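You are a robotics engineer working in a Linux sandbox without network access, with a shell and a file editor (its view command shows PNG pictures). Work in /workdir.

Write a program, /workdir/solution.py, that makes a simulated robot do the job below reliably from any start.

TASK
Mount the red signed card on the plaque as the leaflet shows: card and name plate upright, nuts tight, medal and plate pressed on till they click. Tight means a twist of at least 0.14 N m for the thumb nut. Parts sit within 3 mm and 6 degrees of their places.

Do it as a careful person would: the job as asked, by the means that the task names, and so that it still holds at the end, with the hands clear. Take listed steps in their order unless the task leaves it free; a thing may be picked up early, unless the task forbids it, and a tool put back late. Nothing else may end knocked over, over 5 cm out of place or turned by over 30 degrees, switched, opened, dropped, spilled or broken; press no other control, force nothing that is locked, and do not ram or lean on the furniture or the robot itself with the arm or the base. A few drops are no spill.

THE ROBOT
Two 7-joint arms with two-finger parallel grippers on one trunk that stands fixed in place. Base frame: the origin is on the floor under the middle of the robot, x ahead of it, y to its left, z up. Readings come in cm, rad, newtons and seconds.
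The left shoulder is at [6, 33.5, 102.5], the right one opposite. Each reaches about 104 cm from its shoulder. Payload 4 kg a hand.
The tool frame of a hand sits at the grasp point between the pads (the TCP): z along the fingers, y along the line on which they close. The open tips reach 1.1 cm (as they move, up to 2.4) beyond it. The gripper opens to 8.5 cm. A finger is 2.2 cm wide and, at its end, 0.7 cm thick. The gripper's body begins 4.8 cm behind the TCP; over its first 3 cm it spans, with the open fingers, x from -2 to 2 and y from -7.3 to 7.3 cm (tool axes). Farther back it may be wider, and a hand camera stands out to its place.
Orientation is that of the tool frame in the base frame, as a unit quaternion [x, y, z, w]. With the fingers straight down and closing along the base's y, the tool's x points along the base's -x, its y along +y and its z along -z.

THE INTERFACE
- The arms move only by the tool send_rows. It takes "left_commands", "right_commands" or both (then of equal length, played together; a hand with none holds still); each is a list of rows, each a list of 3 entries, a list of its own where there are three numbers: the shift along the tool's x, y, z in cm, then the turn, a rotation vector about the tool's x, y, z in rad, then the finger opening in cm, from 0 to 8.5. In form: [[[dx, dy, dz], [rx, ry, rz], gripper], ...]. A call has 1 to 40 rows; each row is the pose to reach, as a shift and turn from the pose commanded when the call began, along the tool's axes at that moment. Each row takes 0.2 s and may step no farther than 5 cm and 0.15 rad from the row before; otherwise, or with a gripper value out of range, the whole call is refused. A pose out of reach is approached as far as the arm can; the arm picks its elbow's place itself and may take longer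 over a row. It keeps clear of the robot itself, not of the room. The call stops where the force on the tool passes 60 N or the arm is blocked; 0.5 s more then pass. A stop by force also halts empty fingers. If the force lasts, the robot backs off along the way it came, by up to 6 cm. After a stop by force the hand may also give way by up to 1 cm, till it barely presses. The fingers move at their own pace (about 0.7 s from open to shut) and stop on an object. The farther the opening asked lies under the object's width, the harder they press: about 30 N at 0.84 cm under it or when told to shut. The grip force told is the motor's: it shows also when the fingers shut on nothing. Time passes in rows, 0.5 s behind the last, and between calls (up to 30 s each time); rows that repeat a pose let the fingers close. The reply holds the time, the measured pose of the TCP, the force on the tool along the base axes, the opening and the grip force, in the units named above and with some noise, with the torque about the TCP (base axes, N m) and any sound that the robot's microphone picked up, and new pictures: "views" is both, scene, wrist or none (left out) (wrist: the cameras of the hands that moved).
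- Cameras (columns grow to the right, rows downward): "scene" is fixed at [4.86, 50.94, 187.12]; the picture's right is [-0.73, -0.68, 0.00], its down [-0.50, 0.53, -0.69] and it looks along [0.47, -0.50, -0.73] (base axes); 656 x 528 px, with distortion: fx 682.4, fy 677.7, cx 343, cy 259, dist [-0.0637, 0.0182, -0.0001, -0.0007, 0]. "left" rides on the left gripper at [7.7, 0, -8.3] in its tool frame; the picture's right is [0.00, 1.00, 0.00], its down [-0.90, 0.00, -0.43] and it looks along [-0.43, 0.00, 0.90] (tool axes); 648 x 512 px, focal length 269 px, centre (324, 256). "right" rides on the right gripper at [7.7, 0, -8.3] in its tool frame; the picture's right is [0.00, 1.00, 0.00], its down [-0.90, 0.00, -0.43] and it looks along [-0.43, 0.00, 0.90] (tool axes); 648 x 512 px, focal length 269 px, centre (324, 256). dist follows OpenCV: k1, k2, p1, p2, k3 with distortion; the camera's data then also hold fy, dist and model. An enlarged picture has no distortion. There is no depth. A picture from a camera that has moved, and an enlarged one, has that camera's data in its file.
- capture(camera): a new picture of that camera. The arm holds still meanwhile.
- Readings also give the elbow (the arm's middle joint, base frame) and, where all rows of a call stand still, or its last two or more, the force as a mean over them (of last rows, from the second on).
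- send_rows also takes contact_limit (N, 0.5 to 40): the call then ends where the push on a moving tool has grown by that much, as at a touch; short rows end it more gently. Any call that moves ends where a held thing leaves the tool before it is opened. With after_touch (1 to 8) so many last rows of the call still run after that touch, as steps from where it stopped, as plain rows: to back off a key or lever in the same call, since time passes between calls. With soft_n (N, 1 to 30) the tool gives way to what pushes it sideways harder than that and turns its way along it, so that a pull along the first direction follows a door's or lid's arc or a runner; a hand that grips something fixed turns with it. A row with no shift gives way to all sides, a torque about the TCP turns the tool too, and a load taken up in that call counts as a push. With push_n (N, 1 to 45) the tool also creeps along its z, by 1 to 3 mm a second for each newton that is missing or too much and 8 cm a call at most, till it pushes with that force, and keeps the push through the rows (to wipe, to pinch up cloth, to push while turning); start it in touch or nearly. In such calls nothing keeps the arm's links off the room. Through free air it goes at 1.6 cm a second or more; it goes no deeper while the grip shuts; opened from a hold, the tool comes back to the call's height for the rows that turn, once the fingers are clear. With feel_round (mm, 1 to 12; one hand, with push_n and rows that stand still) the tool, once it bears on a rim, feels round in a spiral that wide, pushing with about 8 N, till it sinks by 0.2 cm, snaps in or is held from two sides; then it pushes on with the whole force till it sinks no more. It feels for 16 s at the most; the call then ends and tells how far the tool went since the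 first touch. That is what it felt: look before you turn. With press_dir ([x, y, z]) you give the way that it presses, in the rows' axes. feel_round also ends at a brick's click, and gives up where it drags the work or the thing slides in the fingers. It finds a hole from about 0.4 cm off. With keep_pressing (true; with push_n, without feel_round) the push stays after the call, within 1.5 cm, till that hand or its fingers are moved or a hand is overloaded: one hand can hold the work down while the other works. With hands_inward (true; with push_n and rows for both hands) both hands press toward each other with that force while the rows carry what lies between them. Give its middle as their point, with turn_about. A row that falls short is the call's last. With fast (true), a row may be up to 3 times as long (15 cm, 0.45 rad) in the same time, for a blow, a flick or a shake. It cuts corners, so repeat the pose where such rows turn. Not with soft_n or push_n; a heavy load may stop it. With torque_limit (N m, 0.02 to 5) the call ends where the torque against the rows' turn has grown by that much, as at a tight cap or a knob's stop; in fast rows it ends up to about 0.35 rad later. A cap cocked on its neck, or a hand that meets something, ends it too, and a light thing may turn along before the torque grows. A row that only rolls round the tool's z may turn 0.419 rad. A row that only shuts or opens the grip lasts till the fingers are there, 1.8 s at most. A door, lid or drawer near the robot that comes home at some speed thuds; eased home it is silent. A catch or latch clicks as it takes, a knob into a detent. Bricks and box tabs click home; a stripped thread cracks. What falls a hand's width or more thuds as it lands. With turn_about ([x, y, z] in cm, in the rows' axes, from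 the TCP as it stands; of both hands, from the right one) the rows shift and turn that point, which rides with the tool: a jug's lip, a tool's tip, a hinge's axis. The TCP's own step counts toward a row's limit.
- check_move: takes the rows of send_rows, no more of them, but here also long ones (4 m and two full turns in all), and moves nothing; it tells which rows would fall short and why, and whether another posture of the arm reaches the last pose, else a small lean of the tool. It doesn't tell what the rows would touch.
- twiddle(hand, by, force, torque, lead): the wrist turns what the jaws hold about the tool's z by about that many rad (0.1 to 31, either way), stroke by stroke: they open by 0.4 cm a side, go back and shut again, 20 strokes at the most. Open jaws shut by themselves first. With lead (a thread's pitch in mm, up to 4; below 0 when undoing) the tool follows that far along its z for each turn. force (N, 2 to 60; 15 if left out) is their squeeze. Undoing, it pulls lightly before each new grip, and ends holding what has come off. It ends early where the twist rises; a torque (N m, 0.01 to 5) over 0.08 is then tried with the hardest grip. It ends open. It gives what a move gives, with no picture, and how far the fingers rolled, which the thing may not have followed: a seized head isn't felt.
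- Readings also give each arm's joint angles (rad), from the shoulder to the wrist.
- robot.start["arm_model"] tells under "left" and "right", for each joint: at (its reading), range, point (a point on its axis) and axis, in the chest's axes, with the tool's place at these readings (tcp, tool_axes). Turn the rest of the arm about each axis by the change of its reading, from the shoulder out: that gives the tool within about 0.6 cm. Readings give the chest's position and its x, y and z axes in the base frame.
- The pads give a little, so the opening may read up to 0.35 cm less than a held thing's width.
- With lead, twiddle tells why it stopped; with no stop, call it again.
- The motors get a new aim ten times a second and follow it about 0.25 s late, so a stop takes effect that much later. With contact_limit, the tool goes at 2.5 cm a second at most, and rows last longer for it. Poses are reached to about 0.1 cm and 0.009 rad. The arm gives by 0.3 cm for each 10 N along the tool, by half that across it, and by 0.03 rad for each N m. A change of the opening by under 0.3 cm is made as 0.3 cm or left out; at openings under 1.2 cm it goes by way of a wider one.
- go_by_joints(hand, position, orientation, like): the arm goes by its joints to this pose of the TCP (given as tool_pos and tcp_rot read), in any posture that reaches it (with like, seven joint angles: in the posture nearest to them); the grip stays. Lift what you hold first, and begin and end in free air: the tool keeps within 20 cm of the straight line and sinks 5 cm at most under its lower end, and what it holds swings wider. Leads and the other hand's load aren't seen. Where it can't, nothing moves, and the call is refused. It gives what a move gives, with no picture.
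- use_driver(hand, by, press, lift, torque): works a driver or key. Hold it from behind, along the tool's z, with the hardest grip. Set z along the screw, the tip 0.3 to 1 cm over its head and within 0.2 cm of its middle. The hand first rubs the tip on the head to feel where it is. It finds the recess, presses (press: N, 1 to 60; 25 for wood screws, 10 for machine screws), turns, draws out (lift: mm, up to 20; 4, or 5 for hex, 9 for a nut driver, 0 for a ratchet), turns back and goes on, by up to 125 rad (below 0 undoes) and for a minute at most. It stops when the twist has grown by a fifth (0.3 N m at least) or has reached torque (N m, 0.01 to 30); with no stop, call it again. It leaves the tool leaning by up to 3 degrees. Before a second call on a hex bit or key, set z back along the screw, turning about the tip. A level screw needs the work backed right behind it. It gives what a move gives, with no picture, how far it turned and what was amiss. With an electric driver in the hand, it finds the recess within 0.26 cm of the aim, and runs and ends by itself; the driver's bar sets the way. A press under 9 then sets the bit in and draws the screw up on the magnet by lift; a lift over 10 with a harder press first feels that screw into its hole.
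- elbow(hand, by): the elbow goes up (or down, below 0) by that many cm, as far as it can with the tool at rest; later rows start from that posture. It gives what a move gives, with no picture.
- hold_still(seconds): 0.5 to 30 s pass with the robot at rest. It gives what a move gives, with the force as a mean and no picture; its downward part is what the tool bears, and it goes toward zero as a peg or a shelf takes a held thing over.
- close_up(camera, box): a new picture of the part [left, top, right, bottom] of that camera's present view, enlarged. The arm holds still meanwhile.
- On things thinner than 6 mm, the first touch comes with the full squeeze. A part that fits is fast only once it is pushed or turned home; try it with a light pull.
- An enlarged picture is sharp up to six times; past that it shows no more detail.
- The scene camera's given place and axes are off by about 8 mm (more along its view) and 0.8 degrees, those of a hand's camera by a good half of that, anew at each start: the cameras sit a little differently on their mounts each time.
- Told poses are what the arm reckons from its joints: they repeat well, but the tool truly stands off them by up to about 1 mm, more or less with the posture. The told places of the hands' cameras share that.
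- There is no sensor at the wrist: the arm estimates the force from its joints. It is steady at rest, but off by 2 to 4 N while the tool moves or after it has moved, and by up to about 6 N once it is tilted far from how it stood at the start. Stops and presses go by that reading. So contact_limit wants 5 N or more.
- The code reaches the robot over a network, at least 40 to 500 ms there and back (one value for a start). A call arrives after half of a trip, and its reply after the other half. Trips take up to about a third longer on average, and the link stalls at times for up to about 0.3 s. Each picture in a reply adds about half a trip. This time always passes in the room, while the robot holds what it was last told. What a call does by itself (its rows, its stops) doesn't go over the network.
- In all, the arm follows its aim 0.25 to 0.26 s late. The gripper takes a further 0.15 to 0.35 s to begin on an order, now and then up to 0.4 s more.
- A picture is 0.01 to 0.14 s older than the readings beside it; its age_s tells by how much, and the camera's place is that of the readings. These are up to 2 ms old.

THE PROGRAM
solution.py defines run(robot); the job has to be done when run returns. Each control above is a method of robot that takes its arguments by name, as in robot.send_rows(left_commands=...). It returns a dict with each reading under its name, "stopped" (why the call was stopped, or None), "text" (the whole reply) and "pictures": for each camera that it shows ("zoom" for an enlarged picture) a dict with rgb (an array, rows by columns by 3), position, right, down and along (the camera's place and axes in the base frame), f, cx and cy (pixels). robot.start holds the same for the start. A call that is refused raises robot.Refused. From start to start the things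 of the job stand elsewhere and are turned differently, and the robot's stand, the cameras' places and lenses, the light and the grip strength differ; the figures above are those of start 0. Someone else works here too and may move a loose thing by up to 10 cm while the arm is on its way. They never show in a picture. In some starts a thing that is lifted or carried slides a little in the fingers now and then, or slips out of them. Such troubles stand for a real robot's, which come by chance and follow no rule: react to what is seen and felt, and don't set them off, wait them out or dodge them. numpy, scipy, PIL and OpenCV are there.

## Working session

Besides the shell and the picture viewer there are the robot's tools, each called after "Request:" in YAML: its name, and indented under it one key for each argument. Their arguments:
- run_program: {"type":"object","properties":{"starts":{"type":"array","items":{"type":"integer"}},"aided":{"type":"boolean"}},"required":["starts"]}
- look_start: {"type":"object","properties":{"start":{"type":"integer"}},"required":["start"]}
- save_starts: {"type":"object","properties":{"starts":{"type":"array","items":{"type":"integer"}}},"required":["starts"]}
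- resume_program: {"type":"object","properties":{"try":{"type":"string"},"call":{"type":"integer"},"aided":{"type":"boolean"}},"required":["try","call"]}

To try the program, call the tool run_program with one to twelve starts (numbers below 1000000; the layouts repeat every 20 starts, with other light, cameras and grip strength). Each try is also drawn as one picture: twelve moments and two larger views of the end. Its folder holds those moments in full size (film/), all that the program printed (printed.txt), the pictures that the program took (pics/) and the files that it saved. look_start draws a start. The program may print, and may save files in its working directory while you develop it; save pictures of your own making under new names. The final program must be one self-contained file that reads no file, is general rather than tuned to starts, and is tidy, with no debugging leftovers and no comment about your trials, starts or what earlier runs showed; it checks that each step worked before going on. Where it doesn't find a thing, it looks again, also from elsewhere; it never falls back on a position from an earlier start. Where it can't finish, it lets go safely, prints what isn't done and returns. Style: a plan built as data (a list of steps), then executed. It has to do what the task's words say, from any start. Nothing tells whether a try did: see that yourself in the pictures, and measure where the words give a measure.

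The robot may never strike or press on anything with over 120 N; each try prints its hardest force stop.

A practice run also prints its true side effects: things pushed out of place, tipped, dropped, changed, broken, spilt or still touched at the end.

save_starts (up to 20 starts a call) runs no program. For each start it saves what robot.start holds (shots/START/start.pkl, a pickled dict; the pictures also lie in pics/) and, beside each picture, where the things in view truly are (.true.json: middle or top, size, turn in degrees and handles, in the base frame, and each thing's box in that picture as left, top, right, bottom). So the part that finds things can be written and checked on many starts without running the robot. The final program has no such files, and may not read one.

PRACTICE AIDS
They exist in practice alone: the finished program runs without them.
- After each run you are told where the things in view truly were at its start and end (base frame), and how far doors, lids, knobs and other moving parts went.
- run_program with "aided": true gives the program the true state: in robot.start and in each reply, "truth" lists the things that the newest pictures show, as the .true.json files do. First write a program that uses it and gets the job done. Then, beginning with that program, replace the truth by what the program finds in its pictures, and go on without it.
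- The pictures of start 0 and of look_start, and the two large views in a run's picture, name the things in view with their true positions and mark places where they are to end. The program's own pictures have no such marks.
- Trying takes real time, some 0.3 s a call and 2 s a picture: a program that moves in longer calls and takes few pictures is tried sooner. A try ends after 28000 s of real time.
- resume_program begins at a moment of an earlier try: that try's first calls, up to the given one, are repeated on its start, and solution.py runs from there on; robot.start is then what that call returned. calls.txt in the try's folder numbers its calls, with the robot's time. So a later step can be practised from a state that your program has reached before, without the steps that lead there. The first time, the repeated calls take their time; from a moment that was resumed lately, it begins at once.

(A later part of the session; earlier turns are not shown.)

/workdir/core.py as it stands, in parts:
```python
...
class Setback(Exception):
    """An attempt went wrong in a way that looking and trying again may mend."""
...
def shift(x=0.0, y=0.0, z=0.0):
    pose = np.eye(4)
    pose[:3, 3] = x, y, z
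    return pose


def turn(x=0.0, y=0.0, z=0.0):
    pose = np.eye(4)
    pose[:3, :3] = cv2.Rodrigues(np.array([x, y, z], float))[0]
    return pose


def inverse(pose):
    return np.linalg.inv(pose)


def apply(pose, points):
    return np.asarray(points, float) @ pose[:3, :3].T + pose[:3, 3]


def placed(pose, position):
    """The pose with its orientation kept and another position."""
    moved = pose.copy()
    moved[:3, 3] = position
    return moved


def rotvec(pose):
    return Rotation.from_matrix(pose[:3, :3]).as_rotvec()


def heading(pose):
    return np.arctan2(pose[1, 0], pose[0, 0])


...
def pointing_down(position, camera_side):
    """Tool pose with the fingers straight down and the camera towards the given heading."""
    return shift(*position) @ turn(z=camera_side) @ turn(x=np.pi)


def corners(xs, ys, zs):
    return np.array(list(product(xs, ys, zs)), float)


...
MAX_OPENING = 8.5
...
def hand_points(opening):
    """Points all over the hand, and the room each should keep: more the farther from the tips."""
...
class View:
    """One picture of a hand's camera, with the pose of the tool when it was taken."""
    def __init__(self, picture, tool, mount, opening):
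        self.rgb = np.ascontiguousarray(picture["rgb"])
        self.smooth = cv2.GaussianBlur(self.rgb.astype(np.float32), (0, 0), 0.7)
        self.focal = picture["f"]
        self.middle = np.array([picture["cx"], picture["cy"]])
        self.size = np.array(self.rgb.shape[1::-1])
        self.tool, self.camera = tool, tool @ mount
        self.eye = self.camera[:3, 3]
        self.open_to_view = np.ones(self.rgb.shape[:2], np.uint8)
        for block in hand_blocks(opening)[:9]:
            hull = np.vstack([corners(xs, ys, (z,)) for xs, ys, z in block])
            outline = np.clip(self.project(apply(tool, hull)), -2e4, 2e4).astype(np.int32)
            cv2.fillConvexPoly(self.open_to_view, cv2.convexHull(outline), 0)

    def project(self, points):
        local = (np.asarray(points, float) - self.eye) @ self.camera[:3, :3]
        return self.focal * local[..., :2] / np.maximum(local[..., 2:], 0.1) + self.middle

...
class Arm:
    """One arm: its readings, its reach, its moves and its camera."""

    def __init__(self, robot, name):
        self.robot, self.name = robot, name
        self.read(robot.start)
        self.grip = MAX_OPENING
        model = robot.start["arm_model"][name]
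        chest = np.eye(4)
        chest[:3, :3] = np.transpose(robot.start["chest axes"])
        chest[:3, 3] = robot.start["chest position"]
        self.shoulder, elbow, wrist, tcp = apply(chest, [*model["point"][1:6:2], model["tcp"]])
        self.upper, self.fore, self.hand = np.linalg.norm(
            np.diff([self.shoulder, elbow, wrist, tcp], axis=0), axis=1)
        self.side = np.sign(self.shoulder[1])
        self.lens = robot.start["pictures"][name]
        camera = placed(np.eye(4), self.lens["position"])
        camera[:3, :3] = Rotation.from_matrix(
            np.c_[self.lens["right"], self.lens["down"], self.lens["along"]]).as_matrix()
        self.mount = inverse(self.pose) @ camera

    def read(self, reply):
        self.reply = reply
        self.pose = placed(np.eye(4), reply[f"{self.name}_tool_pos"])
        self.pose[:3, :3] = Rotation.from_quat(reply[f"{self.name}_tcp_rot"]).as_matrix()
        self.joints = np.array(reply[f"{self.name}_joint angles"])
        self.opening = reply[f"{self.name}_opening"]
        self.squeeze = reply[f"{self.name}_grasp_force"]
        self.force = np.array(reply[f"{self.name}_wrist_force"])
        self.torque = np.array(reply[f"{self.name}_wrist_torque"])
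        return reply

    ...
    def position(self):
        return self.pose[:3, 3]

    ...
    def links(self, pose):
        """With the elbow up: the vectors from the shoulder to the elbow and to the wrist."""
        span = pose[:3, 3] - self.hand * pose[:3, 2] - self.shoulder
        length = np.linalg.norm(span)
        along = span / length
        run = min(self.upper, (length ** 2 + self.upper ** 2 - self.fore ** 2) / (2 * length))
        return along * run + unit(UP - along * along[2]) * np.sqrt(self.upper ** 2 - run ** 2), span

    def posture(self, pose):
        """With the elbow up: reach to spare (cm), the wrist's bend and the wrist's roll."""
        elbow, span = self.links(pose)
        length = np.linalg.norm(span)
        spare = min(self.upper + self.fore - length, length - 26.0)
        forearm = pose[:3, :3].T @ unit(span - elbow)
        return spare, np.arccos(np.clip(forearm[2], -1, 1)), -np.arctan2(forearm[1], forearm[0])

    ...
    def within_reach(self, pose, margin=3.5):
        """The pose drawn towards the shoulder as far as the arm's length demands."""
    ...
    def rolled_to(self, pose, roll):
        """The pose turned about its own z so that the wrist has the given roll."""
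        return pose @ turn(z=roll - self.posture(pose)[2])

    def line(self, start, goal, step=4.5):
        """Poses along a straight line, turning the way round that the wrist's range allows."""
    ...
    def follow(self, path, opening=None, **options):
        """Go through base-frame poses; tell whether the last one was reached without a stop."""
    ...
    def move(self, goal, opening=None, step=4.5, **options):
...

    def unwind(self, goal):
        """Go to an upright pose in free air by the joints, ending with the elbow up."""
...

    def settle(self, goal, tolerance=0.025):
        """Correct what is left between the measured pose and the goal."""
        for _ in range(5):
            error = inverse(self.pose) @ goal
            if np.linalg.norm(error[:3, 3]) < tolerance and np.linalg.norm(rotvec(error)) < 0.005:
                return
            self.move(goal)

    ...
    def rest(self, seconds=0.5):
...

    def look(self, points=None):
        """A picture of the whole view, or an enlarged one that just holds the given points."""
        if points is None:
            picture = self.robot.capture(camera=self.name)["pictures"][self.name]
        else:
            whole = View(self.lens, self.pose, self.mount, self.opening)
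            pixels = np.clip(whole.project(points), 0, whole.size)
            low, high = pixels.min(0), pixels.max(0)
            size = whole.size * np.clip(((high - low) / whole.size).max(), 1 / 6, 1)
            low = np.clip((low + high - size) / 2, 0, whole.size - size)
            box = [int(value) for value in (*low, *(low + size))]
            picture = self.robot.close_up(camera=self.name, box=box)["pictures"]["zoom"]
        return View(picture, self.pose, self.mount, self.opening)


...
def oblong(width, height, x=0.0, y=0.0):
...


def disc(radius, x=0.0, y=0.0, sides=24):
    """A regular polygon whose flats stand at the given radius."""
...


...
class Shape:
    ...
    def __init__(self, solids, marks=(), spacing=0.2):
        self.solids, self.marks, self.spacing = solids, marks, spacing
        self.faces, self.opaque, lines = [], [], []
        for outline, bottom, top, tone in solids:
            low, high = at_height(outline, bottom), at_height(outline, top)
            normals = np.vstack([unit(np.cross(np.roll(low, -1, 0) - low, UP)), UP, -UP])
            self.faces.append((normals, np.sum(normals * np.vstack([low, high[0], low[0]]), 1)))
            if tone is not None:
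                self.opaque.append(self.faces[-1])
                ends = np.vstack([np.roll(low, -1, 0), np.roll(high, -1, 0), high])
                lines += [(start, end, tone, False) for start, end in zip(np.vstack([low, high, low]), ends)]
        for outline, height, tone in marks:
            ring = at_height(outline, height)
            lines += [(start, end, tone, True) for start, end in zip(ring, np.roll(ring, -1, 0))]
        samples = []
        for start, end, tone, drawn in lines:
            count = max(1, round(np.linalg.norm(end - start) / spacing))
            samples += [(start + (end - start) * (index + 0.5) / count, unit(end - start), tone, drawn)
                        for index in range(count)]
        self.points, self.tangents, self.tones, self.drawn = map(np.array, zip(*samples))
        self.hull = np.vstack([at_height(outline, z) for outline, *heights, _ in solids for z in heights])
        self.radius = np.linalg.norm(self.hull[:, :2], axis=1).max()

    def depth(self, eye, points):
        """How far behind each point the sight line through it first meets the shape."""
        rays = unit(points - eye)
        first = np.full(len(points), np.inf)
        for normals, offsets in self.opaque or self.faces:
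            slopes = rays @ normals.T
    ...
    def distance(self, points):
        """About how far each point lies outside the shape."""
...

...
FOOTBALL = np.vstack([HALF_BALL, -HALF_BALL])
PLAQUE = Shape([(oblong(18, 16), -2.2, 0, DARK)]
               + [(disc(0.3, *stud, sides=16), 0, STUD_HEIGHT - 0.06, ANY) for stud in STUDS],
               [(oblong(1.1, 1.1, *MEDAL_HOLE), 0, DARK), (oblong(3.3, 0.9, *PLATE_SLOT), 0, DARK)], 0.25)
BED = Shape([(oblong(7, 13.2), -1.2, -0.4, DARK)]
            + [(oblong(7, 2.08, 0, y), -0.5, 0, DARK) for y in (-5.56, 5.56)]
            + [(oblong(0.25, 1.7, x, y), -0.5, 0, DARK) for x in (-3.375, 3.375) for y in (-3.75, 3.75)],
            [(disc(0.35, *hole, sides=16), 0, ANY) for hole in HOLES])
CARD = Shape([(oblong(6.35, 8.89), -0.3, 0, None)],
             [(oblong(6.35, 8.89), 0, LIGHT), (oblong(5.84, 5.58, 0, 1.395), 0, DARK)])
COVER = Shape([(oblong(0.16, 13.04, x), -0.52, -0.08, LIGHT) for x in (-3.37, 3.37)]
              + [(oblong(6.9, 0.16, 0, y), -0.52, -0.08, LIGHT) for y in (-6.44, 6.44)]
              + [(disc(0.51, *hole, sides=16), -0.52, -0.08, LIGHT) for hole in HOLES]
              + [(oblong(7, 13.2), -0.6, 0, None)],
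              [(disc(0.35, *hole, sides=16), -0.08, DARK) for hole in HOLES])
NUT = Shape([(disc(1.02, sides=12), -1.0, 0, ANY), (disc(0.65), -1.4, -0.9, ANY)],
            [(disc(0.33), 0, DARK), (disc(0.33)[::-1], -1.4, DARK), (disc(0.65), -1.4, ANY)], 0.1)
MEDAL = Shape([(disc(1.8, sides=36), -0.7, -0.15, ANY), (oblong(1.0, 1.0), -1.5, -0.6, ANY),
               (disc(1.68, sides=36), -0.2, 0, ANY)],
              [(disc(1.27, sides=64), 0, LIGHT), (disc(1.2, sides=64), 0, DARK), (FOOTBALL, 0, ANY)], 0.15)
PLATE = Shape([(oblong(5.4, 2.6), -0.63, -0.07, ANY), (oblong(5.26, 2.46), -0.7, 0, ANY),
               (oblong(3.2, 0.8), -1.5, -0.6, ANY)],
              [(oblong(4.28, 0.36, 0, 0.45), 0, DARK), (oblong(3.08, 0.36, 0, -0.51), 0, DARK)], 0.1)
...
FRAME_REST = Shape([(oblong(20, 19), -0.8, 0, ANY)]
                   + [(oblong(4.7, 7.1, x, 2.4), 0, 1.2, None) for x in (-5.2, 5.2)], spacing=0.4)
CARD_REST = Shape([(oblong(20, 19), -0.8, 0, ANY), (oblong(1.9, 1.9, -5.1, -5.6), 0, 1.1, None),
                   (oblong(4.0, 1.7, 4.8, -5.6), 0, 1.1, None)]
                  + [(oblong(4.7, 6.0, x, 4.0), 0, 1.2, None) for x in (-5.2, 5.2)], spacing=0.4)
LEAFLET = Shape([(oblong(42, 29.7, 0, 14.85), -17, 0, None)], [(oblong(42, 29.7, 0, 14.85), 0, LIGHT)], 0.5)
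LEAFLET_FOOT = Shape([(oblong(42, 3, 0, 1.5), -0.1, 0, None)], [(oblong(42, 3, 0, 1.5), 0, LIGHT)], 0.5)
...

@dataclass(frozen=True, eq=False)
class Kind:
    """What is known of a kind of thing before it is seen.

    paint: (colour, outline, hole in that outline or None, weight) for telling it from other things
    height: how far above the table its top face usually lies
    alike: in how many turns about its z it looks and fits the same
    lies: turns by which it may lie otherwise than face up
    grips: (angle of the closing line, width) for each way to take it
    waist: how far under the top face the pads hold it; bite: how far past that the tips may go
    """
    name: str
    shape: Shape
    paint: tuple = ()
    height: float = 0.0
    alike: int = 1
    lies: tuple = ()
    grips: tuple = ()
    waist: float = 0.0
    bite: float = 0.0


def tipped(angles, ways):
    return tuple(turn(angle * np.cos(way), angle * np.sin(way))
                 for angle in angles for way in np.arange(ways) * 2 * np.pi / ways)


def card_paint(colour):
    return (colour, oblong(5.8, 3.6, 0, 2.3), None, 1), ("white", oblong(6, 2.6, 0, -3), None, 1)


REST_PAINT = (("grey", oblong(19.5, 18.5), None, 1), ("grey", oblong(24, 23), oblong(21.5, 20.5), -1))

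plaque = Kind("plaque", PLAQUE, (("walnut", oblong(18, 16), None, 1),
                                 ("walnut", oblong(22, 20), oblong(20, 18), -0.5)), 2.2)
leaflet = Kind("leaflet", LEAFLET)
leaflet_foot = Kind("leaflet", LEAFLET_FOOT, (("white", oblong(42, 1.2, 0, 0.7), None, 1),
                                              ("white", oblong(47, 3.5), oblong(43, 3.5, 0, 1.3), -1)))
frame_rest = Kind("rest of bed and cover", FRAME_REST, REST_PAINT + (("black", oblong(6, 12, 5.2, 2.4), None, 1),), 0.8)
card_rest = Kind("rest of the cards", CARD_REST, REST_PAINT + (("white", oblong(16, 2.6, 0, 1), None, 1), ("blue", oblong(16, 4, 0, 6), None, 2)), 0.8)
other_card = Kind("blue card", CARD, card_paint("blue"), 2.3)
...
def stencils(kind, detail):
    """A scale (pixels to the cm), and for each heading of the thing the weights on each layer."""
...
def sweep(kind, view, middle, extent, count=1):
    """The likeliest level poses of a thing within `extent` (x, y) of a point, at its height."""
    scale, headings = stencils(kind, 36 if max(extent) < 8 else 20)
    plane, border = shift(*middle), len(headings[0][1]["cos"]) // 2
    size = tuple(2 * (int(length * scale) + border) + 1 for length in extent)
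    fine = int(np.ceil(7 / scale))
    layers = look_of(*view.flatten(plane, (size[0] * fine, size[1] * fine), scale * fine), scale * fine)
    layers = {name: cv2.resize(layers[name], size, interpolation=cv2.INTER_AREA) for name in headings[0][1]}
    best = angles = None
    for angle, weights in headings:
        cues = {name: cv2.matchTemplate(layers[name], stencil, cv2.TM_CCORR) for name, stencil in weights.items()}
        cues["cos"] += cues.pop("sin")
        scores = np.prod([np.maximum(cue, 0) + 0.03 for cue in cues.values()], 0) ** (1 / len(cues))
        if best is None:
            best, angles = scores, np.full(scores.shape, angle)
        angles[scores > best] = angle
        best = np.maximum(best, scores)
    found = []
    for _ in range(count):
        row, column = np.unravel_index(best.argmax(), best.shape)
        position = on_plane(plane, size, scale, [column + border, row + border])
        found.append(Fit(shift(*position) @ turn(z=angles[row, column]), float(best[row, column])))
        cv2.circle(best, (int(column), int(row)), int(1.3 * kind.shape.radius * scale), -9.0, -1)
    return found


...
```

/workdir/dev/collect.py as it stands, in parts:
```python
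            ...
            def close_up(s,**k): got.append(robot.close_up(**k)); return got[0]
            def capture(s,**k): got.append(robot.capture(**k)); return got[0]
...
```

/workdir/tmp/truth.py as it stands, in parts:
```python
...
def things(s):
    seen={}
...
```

View /workdir/tmp/a.png

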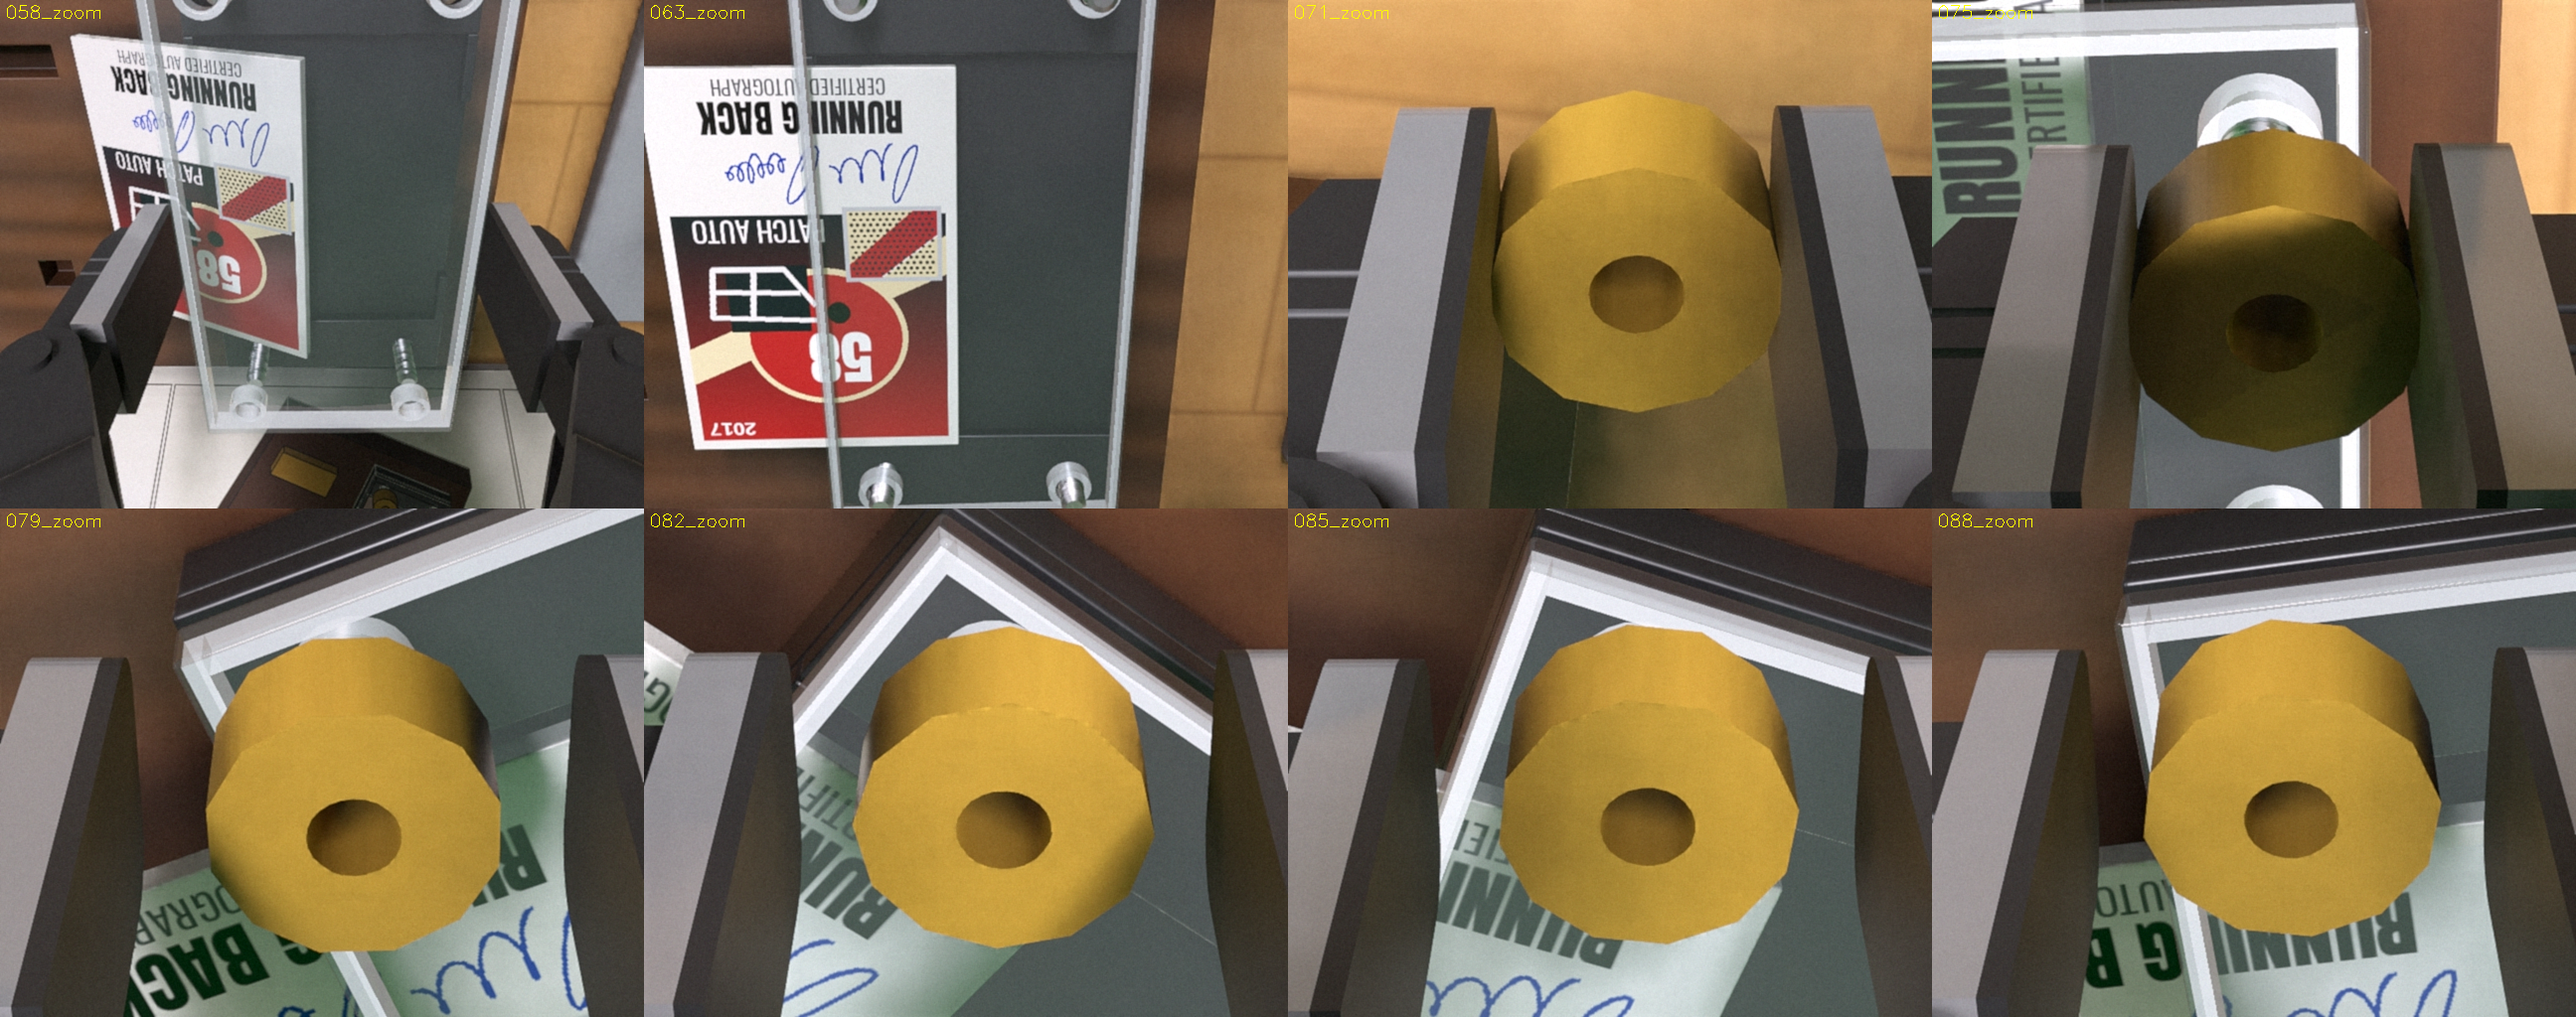

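```bash
cd /workdir && cat > build.py <<'E'
#!/usr/bin/env python3
"""build.py [final | dev/driver.py ...]: concatenates src/*.py into core.py (always with #DBG lines) and solution.py.
'final' strips the lines marked #DBG; otherwise dev/log.py and the drivers are appended."""
import sys,glob
s=''.join(open(f).read() for f in sorted(glob.glob('/workdir/src/*.py'))).rstrip()+'\n'
open('/workdir/core.py','w').write(s+'\ndef dbg(*a,**k): pass\ndef dpic(*a,**k): pass\n')
if sys.argv[1:]==['final']: s=''.join(l for l in s.splitlines(True) if '#DBG' not in l)
else:
    for d in ['/workdir/dev/log.py']+sys.argv[1:]: s+='\n\n'+open(d).read()
open('/workdir/solution.py','w').write(s)
E
cat > dev/log.py <<'E'
import os,pickle,time,traceback
_LOG=open('log.txt','w'); _S={'n':0,'clock':0}
def _f(x):
    if isinstance(x,np.ndarray) and x.shape==(4,4): return '[%.2f %.2f %.2f|%.1f° t%.1f°]'%(*x[:3,3],np.degrees(heading(x)),np.degrees(np.arccos(np.clip(x[2,2],-1,1))))
    if isinstance(x,np.ndarray): return '['+' '.join('%.3f'%v for v in x.ravel())+']'
    if isinstance(x,(float,np.floating)): return '%.2f'%x
    return str(x)
def dbg(*a): print('%4.0f #%d'%(_S['clock'],_S['n']),*map(_f,a),file=_LOG,flush=True)
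def dpic(tag,views,*pairs):
    os.makedirs('dbg',exist_ok=True)
    pickle.dump(dict(views=[dict(png=cv2.imencode('.png',v.rgb)[1],f=v.focal,c=v.middle,tool=v.tool,camera=v.camera,opening=v.opening) for v in views],pairs=[(k,p) for k,p in pairs]),open('dbg/%04d_%s.pkl'%(_S['n'],tag.replace(' ','_')),'wb'))
class _Spy:
    def __init__(s,robot): s._r=robot; s.start=robot.start; s.Refused=robot.Refused
    def __getattr__(s,name):
        def call(**k):
            try: r=getattr(s._r,name)(**k)
            except s.Refused as e: dbg('REFUSED',name,e); raise
            _S['n']+=1; _S['clock']=r.get('clock',_S['clock'])
            odd=[l for l in r['text'].splitlines() if any(w in l for w in('reach','sound','hear','click','thud','crack','left the','stopped','slid','slip'))]
            if odd: dbg('   >',name,' | '.join(odd)[:260])
            return r
        return call
_run=run
def run(robot):
    t=time.time()
    try: _run(_Spy(robot))
    except Exception: dbg(traceback.format_exc()); print(traceback.format_exc()[-400:])
    dbg('END real',time.time()-t,'cpu',time.process_time())
E
python - <<'E'
p='/workdir/src/20_arm.py'; s=open(p).read()
s=s.replace("        self.tool, self.camera = tool, tool @ mount\n","        self.tool, self.camera, self.opening = tool, tool @ mount, opening\n")
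s=s.replace("""        self.grip = MAX_OPENING
        model""","""        self.grip = MAX_OPENING
        self.holding, self.held = None, None
        model""")
s=s.replace('''    """One arm: its readings, its reach, its moves and its camera."""''','''    """One arm: its readings, its reach, its moves and its camera.

    holding, held: the thing between its fingers and that thing's pose in the tool frame
    """''')
s=s.replace('''        self.torque = np.array(reply[f"{self.name}_wrist_torque"])
''','''        self.elbow = np.array(reply[f"{self.name}_elbow"])
''')
s=s.replace('''        """A picture of the whole view, or an enlarged one that just holds the given points."""
        if points is None:
            picture = self.robot.capture(camera=self.name)["pictures"][self.name]
        else:
            whole = View(self.lens, self.pose, self.mount, self.opening)
            pixels = np.clip(whole.project(points), 0, whole.size)
            low, high = pixels.min(0), pixels.max(0)
            size = whole.size * np.clip(((high - low) / whole.size).max(), 1 / 6, 1)
            low = np.clip((low + high - size) / 2, 0, whole.size - size)
            box = [int(value) for value in (*low, *(low + size))]
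            picture = self.robot.close_up(camera=self.name, box=box)["pictures"]["zoom"]
        return View''','''        """Come to rest and take an enlarged picture that just holds the given points."""
        self.rest()
        whole = View(self.lens, self.pose, self.mount, self.opening)
        pixels = np.clip(whole.project(points), 0, whole.size)
        low, high = pixels.min(0), pixels.max(0)
        size = whole.size * np.clip(((high - low) / whole.size).max(), 1 / 6, 1)
        low = np.clip((low + high - size) / 2, 0, whole.size - size)
        box = [int(value) for value in (*low, *(low + size))]
        picture = self.robot.close_up(camera=self.name, box=box)["pictures"]["zoom"]
        return View''').replace("def look(self, points=None):","def look(self, points):")
s=s.replace('''    def settle(self''','''    def raise_elbow(self):
        sag = self.shoulder[2] + self.links(self.pose)[0][2] - self.elbow[2]
        if sag > 4.0:
            self.read(self.robot.elbow(hand=self.name, by=float(sag)))

    def settle(self''')
open(p,'w').write(s)

p='/workdir/src/30_shapes.py'; s=open(p).read()
s=s.replace('''        self.radius = np.linalg.norm(self.hull[:, :2], axis=1).max()
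''','''        self.radius = np.linalg.norm(self.hull[:, :2], axis=1).max()
        self.low, self.high = self.hull.min(0), self.hull.max(0)

    def box(self, margin=0.0, count=2):
        """A grid of points through the shape's bounding box, widened by a margin."""
        return corners(*np.linspace(self.low - margin, self.high + margin, count).T)
''')
open(p,'w').write(s)

p='/workdir/src/35_kinds.py'; s=open(p).read()
a=s.index('@dataclass')
s='''@dataclass(frozen=True, eq=False)
class Kind:
    """What is known of a kind of thing before it is seen.

    paint: (colour, outline, hole in that outline or None, weight) for telling it from other things
    height: how far above the table its top face usually lies
    sure: the score from which a fit of its shape is believed
    alike: in how many turns about its z it looks and fits the same
    lies: turns by which it may lie otherwise than face up
    grips: (angle of the closing line, width) for each way to take it
    waist: how far under the top face the pads hold it; bite: how far past that the tips may go
    """
    name: str
    shape: Shape
    paint: tuple = ()
    height: float = 0.0
    sure: float = 0.0
    alike: int = 1
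    lies: tuple = ()
    grips: tuple = ()
    waist: float = 0.0
    bite: float = 0.0


def tipped(angles, ways):
    return tuple(turn(angle * np.cos(way), angle * np.sin(way))
                 for angle in angles for way in np.arange(ways) * 2 * np.pi / ways)


def card_paint(colour):
    return (colour, oblong(5.8, 3.6, 0, 2.3), None, 1), ("white", oblong(6, 2.6, 0, -3), None, 1)


def rest_paint(*load):
    return ("grey", oblong(19.5, 18.5), None, 1), ("grey", oblong(24, 23), oblong(21.5, 20.5), -1), *load


plaque = Kind("plaque", PLAQUE,
              (("walnut", oblong(18, 16), None, 1), ("walnut", oblong(22, 20), oblong(20, 18), -0.5)),
              height=2.2, sure=0.24)
leaflet = Kind("leaflet", LEAFLET)
leaflet_foot = Kind("foot of the leaflet", LEAFLET_FOOT,
                    (("white", oblong(42, 1.2, 0, 0.7), None, 1), ("white", oblong(47, 3.5), oblong(43, 3.5, 0, 1.3), -1)))
frame_rest = Kind("rest of bed and cover", FRAME_REST, rest_paint(("black", oblong(6, 12, 5.2, 2.4), None, 1)),
                  height=0.8)
card_rest = Kind("rest of the cards", CARD_REST,
                 rest_paint(("white", oblong(16, 2.6, 0, 1), None, 1), ("blue", oblong(16, 4, 0, 6), None, 2)),
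                 height=0.8)
other_card = Kind("blue card", CARD, card_paint("blue"), height=2.3, sure=0.35)
bed = Kind("card bed", BED, (("black", oblong(7, 13.2), None, 1), ("black", oblong(11, 17), oblong(9, 15), -0.8)),
           height=3.2, sure=0.22, alike=2, lies=tipped([0.25], 4), grips=((0, 7.0),), waist=0.8, bite=0.3)
card = Kind("red card", CARD, card_paint("red"),
            height=2.3, sure=0.35, lies=tipped([0.25], 4), grips=((0, 6.35),), waist=0.15, bite=0.08)
cover = Kind("cover", COVER, (("line", oblong(7.0, 13.2), oblong(6.4, 12.6), 1),),
             height=2.6, sure=0.3, alike=2, lies=tipped([0.25], 4), grips=((0, 7.0),), waist=0.3, bite=0.22)
nut = Kind("thumb nut", NUT, (("yellow", disc(0.95), disc(0.35), 1), ("yellow", disc(2.3), disc(1.5), -1)),
           height=1.6, sure=0.36, alike=12, lies=tipped([0.8], 8) + tipped([np.pi / 2], 16) + (turn(x=np.pi),),
           grips=tuple((step * np.pi / 6, 2.06) for step in range(6)), waist=0.5, bite=0.5)
medal = Kind("medal", MEDAL,
             (("green", disc(1.5), disc(0.9), 1), ("red", FOOTBALL, None, 1), ("green", disc(2.8), disc(2.1), -1)),
             height=1.9, sure=0.42, alike=2, lies=tipped([0.4], 6),
             grips=tuple((step * np.pi / 12, 3.6) for step in range(12)), waist=0.4, bite=0.22)
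plate = Kind("name plate", PLATE, (("yellow", oblong(5.2, 2.3), None, 1), ("yellow", oblong(8, 5.2), oblong(6.2, 3.4), -1)),
             height=1.9, sure=0.35, lies=tipped([0.25, 0.55], 2) + (turn(y=0.35), turn(y=-0.35)),
             grips=((0, 5.4), (np.pi / 2, 2.6)), waist=0.35, bite=0.27)


'''
open(p,'w').write(s)
p='/workdir/src/50_find.py'; s=open(p).read()
s=s.replace("stencils(kind, 36 if max(extent) < 8 else 20)","stencils(kind, 36 if max(extent) < 8 or kind is cover else 20)")
open(p,'w').write(s)
E
cat > src/60_bench.py <<'E'
# ---------------------------------------------------------------------------------------------
# What is on the table, and how the hands get about in it
# ---------------------------------------------------------------------------------------------

@dataclass(eq=False)
class Thing:
    """A thing where it was last seen; `views` are the close views by `seen_by` that showed it there."""
    kind: Kind
    pose: np.ndarray
    seen_by: Arm = None
    views: list = field(default_factory=list)
    seat: np.ndarray = None

    @property
    def middle(self):
        return apply(self.pose, [0, 0, self.kind.shape.low[2] / 2])

    def outline(self, margin):
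        return apply(self.pose, self.kind.shape.box(margin))


class Bench:
    """The table's height, the things on it, and the bounds that the hands keep within."""

    def __init__(self):
        self.table, self.things = -np.inf, []
        self.back, self.right = np.inf, -np.inf

    def all(self, kind):
        return [thing for thing in self.things if thing.kind is kind]

    def keep_off_walls(self, shoulder):
        """The light tent and the wall stand beyond the things: go no farther than the hand's size past them."""
        places = np.array([thing.pose[:3, 3] for thing in self.things])
        self.back, self.right = places[:, 0].max() + 12.0, min(places[:, 1].min(), shoulder[1] - 3.0) - 12.0

    def gaps(self, points, skip=()):
        """How far each point stays from the table, the bounds and the things."""
        gaps = np.min([points[:, 2] - self.table, self.back - points[:, 0], points[:, 1] - self.right], 0)
        for thing in self.things:
            if thing not in skip:
                shape, local = thing.kind.shape, apply(inverse(thing.pose), points)
                near = np.all((local > shape.low - 3) & (local < shape.high + 3), 1)
                if near.any():
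                    gaps[near] = np.minimum(gaps[near], shape.distance(local[near]))
        return np.minimum(gaps, 3.0)

    def room(self, tool, opening, skip=(), load=None):
        """Room to spare around a hand and its load (points in the tool frame); below 0 it is too tight."""
        points, margins = hand_points(round(opening, 1))
        room = np.min(self.gaps(apply(tool, points), skip) - margins)
        return room if load is None else min(room, self.gaps(apply(tool, load), skip).min())

    def route(self, arm, goal, opening):
        """A clear path between two poses in free air: straight, or as low as may be over the things."""
        skip, load, points = (), None, hand_points(round(opening, 1))[0]
        if arm.holding:
            skip, load = (arm.holding,), apply(arm.held, arm.holding.kind.shape.box(0.0, 7))
            points = np.vstack([points, load])

        def raised(pose, height, back):
            lift = self.table + height - apply(pose, points)[:, 2].min()
            return arm.within_reach(shift(-back, 0, max(lift, 0.0)) @ pose, 2.0)

        routes = [[goal]] + [[raised(arm.pose, height, 0), raised(arm.pose, height, back),
                              raised(goal, height, back), raised(goal, height, 0), goal]
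                             for heights in ((4.5, 6.6), (10.0, 14.0), (28.0,))
                             for back in (0, 4, 8, 14) for height in heights]
        wanted = min(0.8, *(self.room(end, opening, skip, load) - 0.1 for end in (arm.pose, goal)))
        for stops in routes:
            legs = [(a, b) for a, b in zip([arm.pose] + stops, stops) if not np.allclose(a, b, atol=0.01)]
            probes = [pose for leg in legs for pose in arm.line(*leg, step=1.0)]
            if all(arm.posture(pose)[0] > 0.8 and self.room(pose, opening, skip, load) > wanted for pose in probes):
                step = 3.0 if arm.holding else 4.5
                return [pose for a, b in legs for pose in arm.line(a, b, step) + [b]] or [goal]
        raise Setback("there is no clear way for the hand")

    def vantage(self, arm, target, height, aside):
        """A tool pose in free air from which the camera looks down on a point."""
        outward = np.arctan2(*(target - arm.shoulder)[1::-1])
        tool = pointing_down(target, outward) @ turn(y=0.35)
        eye = apply(shift(*target) @ turn(z=outward), [0.0, aside, height])
        tool = arm.within_reach(placed(tool, eye - tool[:3, :3] @ arm.mount[:3, 3]))
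        for _ in range(30):
            if self.room(tool, MAX_OPENING) > 1.0:
                break
            tool = arm.within_reach(shift(-0.5, 0.2, 0.5) @ tool)
        return tool


class Motion:
    """Takes the hands about in free air; one works over the table while the other waits aside."""

    def __init__(self, robot, bench):
        self.bench = bench
        self.arms = [Arm(robot, name) for name in ("left", "right")]

    def nearest(self, point):
        return min(self.arms, key=lambda arm: np.linalg.norm(point - arm.shoulder))

    @staticmethod
    def waiting_place(arm):
        return pointing_down(arm.shoulder + [21, 0, 17], 0.0)

    def get_ready(self):
        """Bring both hands in front of their shoulders, elbows up and wrists unwound."""
        for arm in self.arms:
            home = self.waiting_place(arm)
            if abs(arm.position[1]) > abs(home[1, 3]) + 2.5:
                inside = [min(arm.position[0], 33.0), home[1, 3], max(arm.position[2], home[2, 3])]
                arm.move(arm.rolled_to(placed(arm.pose, inside), np.clip(arm.roll, -2.8, 2.8)))
            if not arm.unwind(home):
                arm.move(home)
            if np.linalg.norm(arm.position - home[:3, 3]) > 1.0:
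                raise Setback(f"the {arm.name} hand did not get to its waiting place")

    def park(self, arm):
        home = self.waiting_place(arm)
        if np.linalg.norm(arm.position - home[:3, 3]) > 1.0:
            self.travel(arm, home, arm.grip)

    def go(self, arm, goal, opening=MAX_OPENING):
        for other in self.arms:
            if other is not arm:
                self.park(other)
        self.travel(arm, goal, arm.grip if arm.holding else opening)

    def travel(self, arm, goal, opening):
        for _ in range(2):
            if not arm.follow(self.bench.route(arm, goal, opening), opening):
                raise Setback(f"the {arm.name} hand was stopped on its way")
            arm.raise_elbow()
            error = inverse(arm.pose) @ goal
            if np.linalg.norm(error[:3, 3]) < 0.8 and np.linalg.norm(rotvec(error)) < 0.08:
                return
            dbg('SHORT', arm.name, goal, arm.pose, arm.joints, arm.posture(goal))  #DBG
        raise Setback(f"the {arm.name} hand fell short of its goal")


E
cat > src/70_eyes.py <<'E'
# ---------------------------------------------------------------------------------------------
# Looking
# ---------------------------------------------------------------------------------------------

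# Places of a hand's camera for looking over the table, from its shoulder: ahead, inward, up.
STATIONS = (((32, 0, 38), (32, 22, 38)), ((40, -2, 36), (40, 15, 36), (25, 12, 36)))
# Poses for calibrating a camera: the wrist's roll, then the tool's shift (x, y) and turn (x, y).
CALIBRATION_POSES = ((0, 0, 0, 0, 0), (-2.1, 0, 0, 0, 0), (0, -3, 0, 0, 0.4),
                     (0, -3, -5, 0.3, 0.15), (0, -3, 5, -0.3, 0.15), (2.1, 0, 0, 0, 0))
LEAST_COLOUR = 0.24


class Eyes:
    """Finds things with the hands' cameras and keeps the bench's record of them true."""

    def __init__(self, bench, motion):
        self.bench, self.motion = bench, motion
        self.overview = []

    @property
    def plaque(self):
        return self.bench.all(plaque)[0]

    def look_over(self, stations):
        self.overview = []
        for arm in self.motion.arms:
            for ahead, inward, up in stations:
                eye = arm.shoulder + [ahead, -arm.side * inward, up]
                tool = pointing_down(eye, 0.0) @ turn(y=0.44)
                self.motion.go(arm, placed(tool, eye - tool[:3, :3] @ arm.mount[:3, 3]))
                self.overview.append(arm.look(eye + corners((-15, 34), (-26, 26), (-46,))))

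    def overviews(self):
        """The present overview, if there is one, and then new ones from other places."""
        for stations in STATIONS[bool(self.overview):] if not self.overview else (None, *STATIONS[::-1]):
            if stations:
                self.look_over(stations)
            yield self.overview

    def sightings(self, kind, count):
        """Places in the overview that look like a thing of this kind, the likeliest first."""
        found = []
        for view in self.overview:
            middle = [view.eye[0] + 10, view.eye[1], self.bench.table + kind.height]
            for sighting in sweep(kind, view, middle, (26, 28), count):
                drawn = any(LEAFLET.depth(*apply(inverse(sheet.pose), [view.eye, sighting.pose[:3, 3]])[[0, [1]]])
                            for sheet in ())
                found.append((sighting, view))
        return found


E
echo
```

```text
(no output)
```

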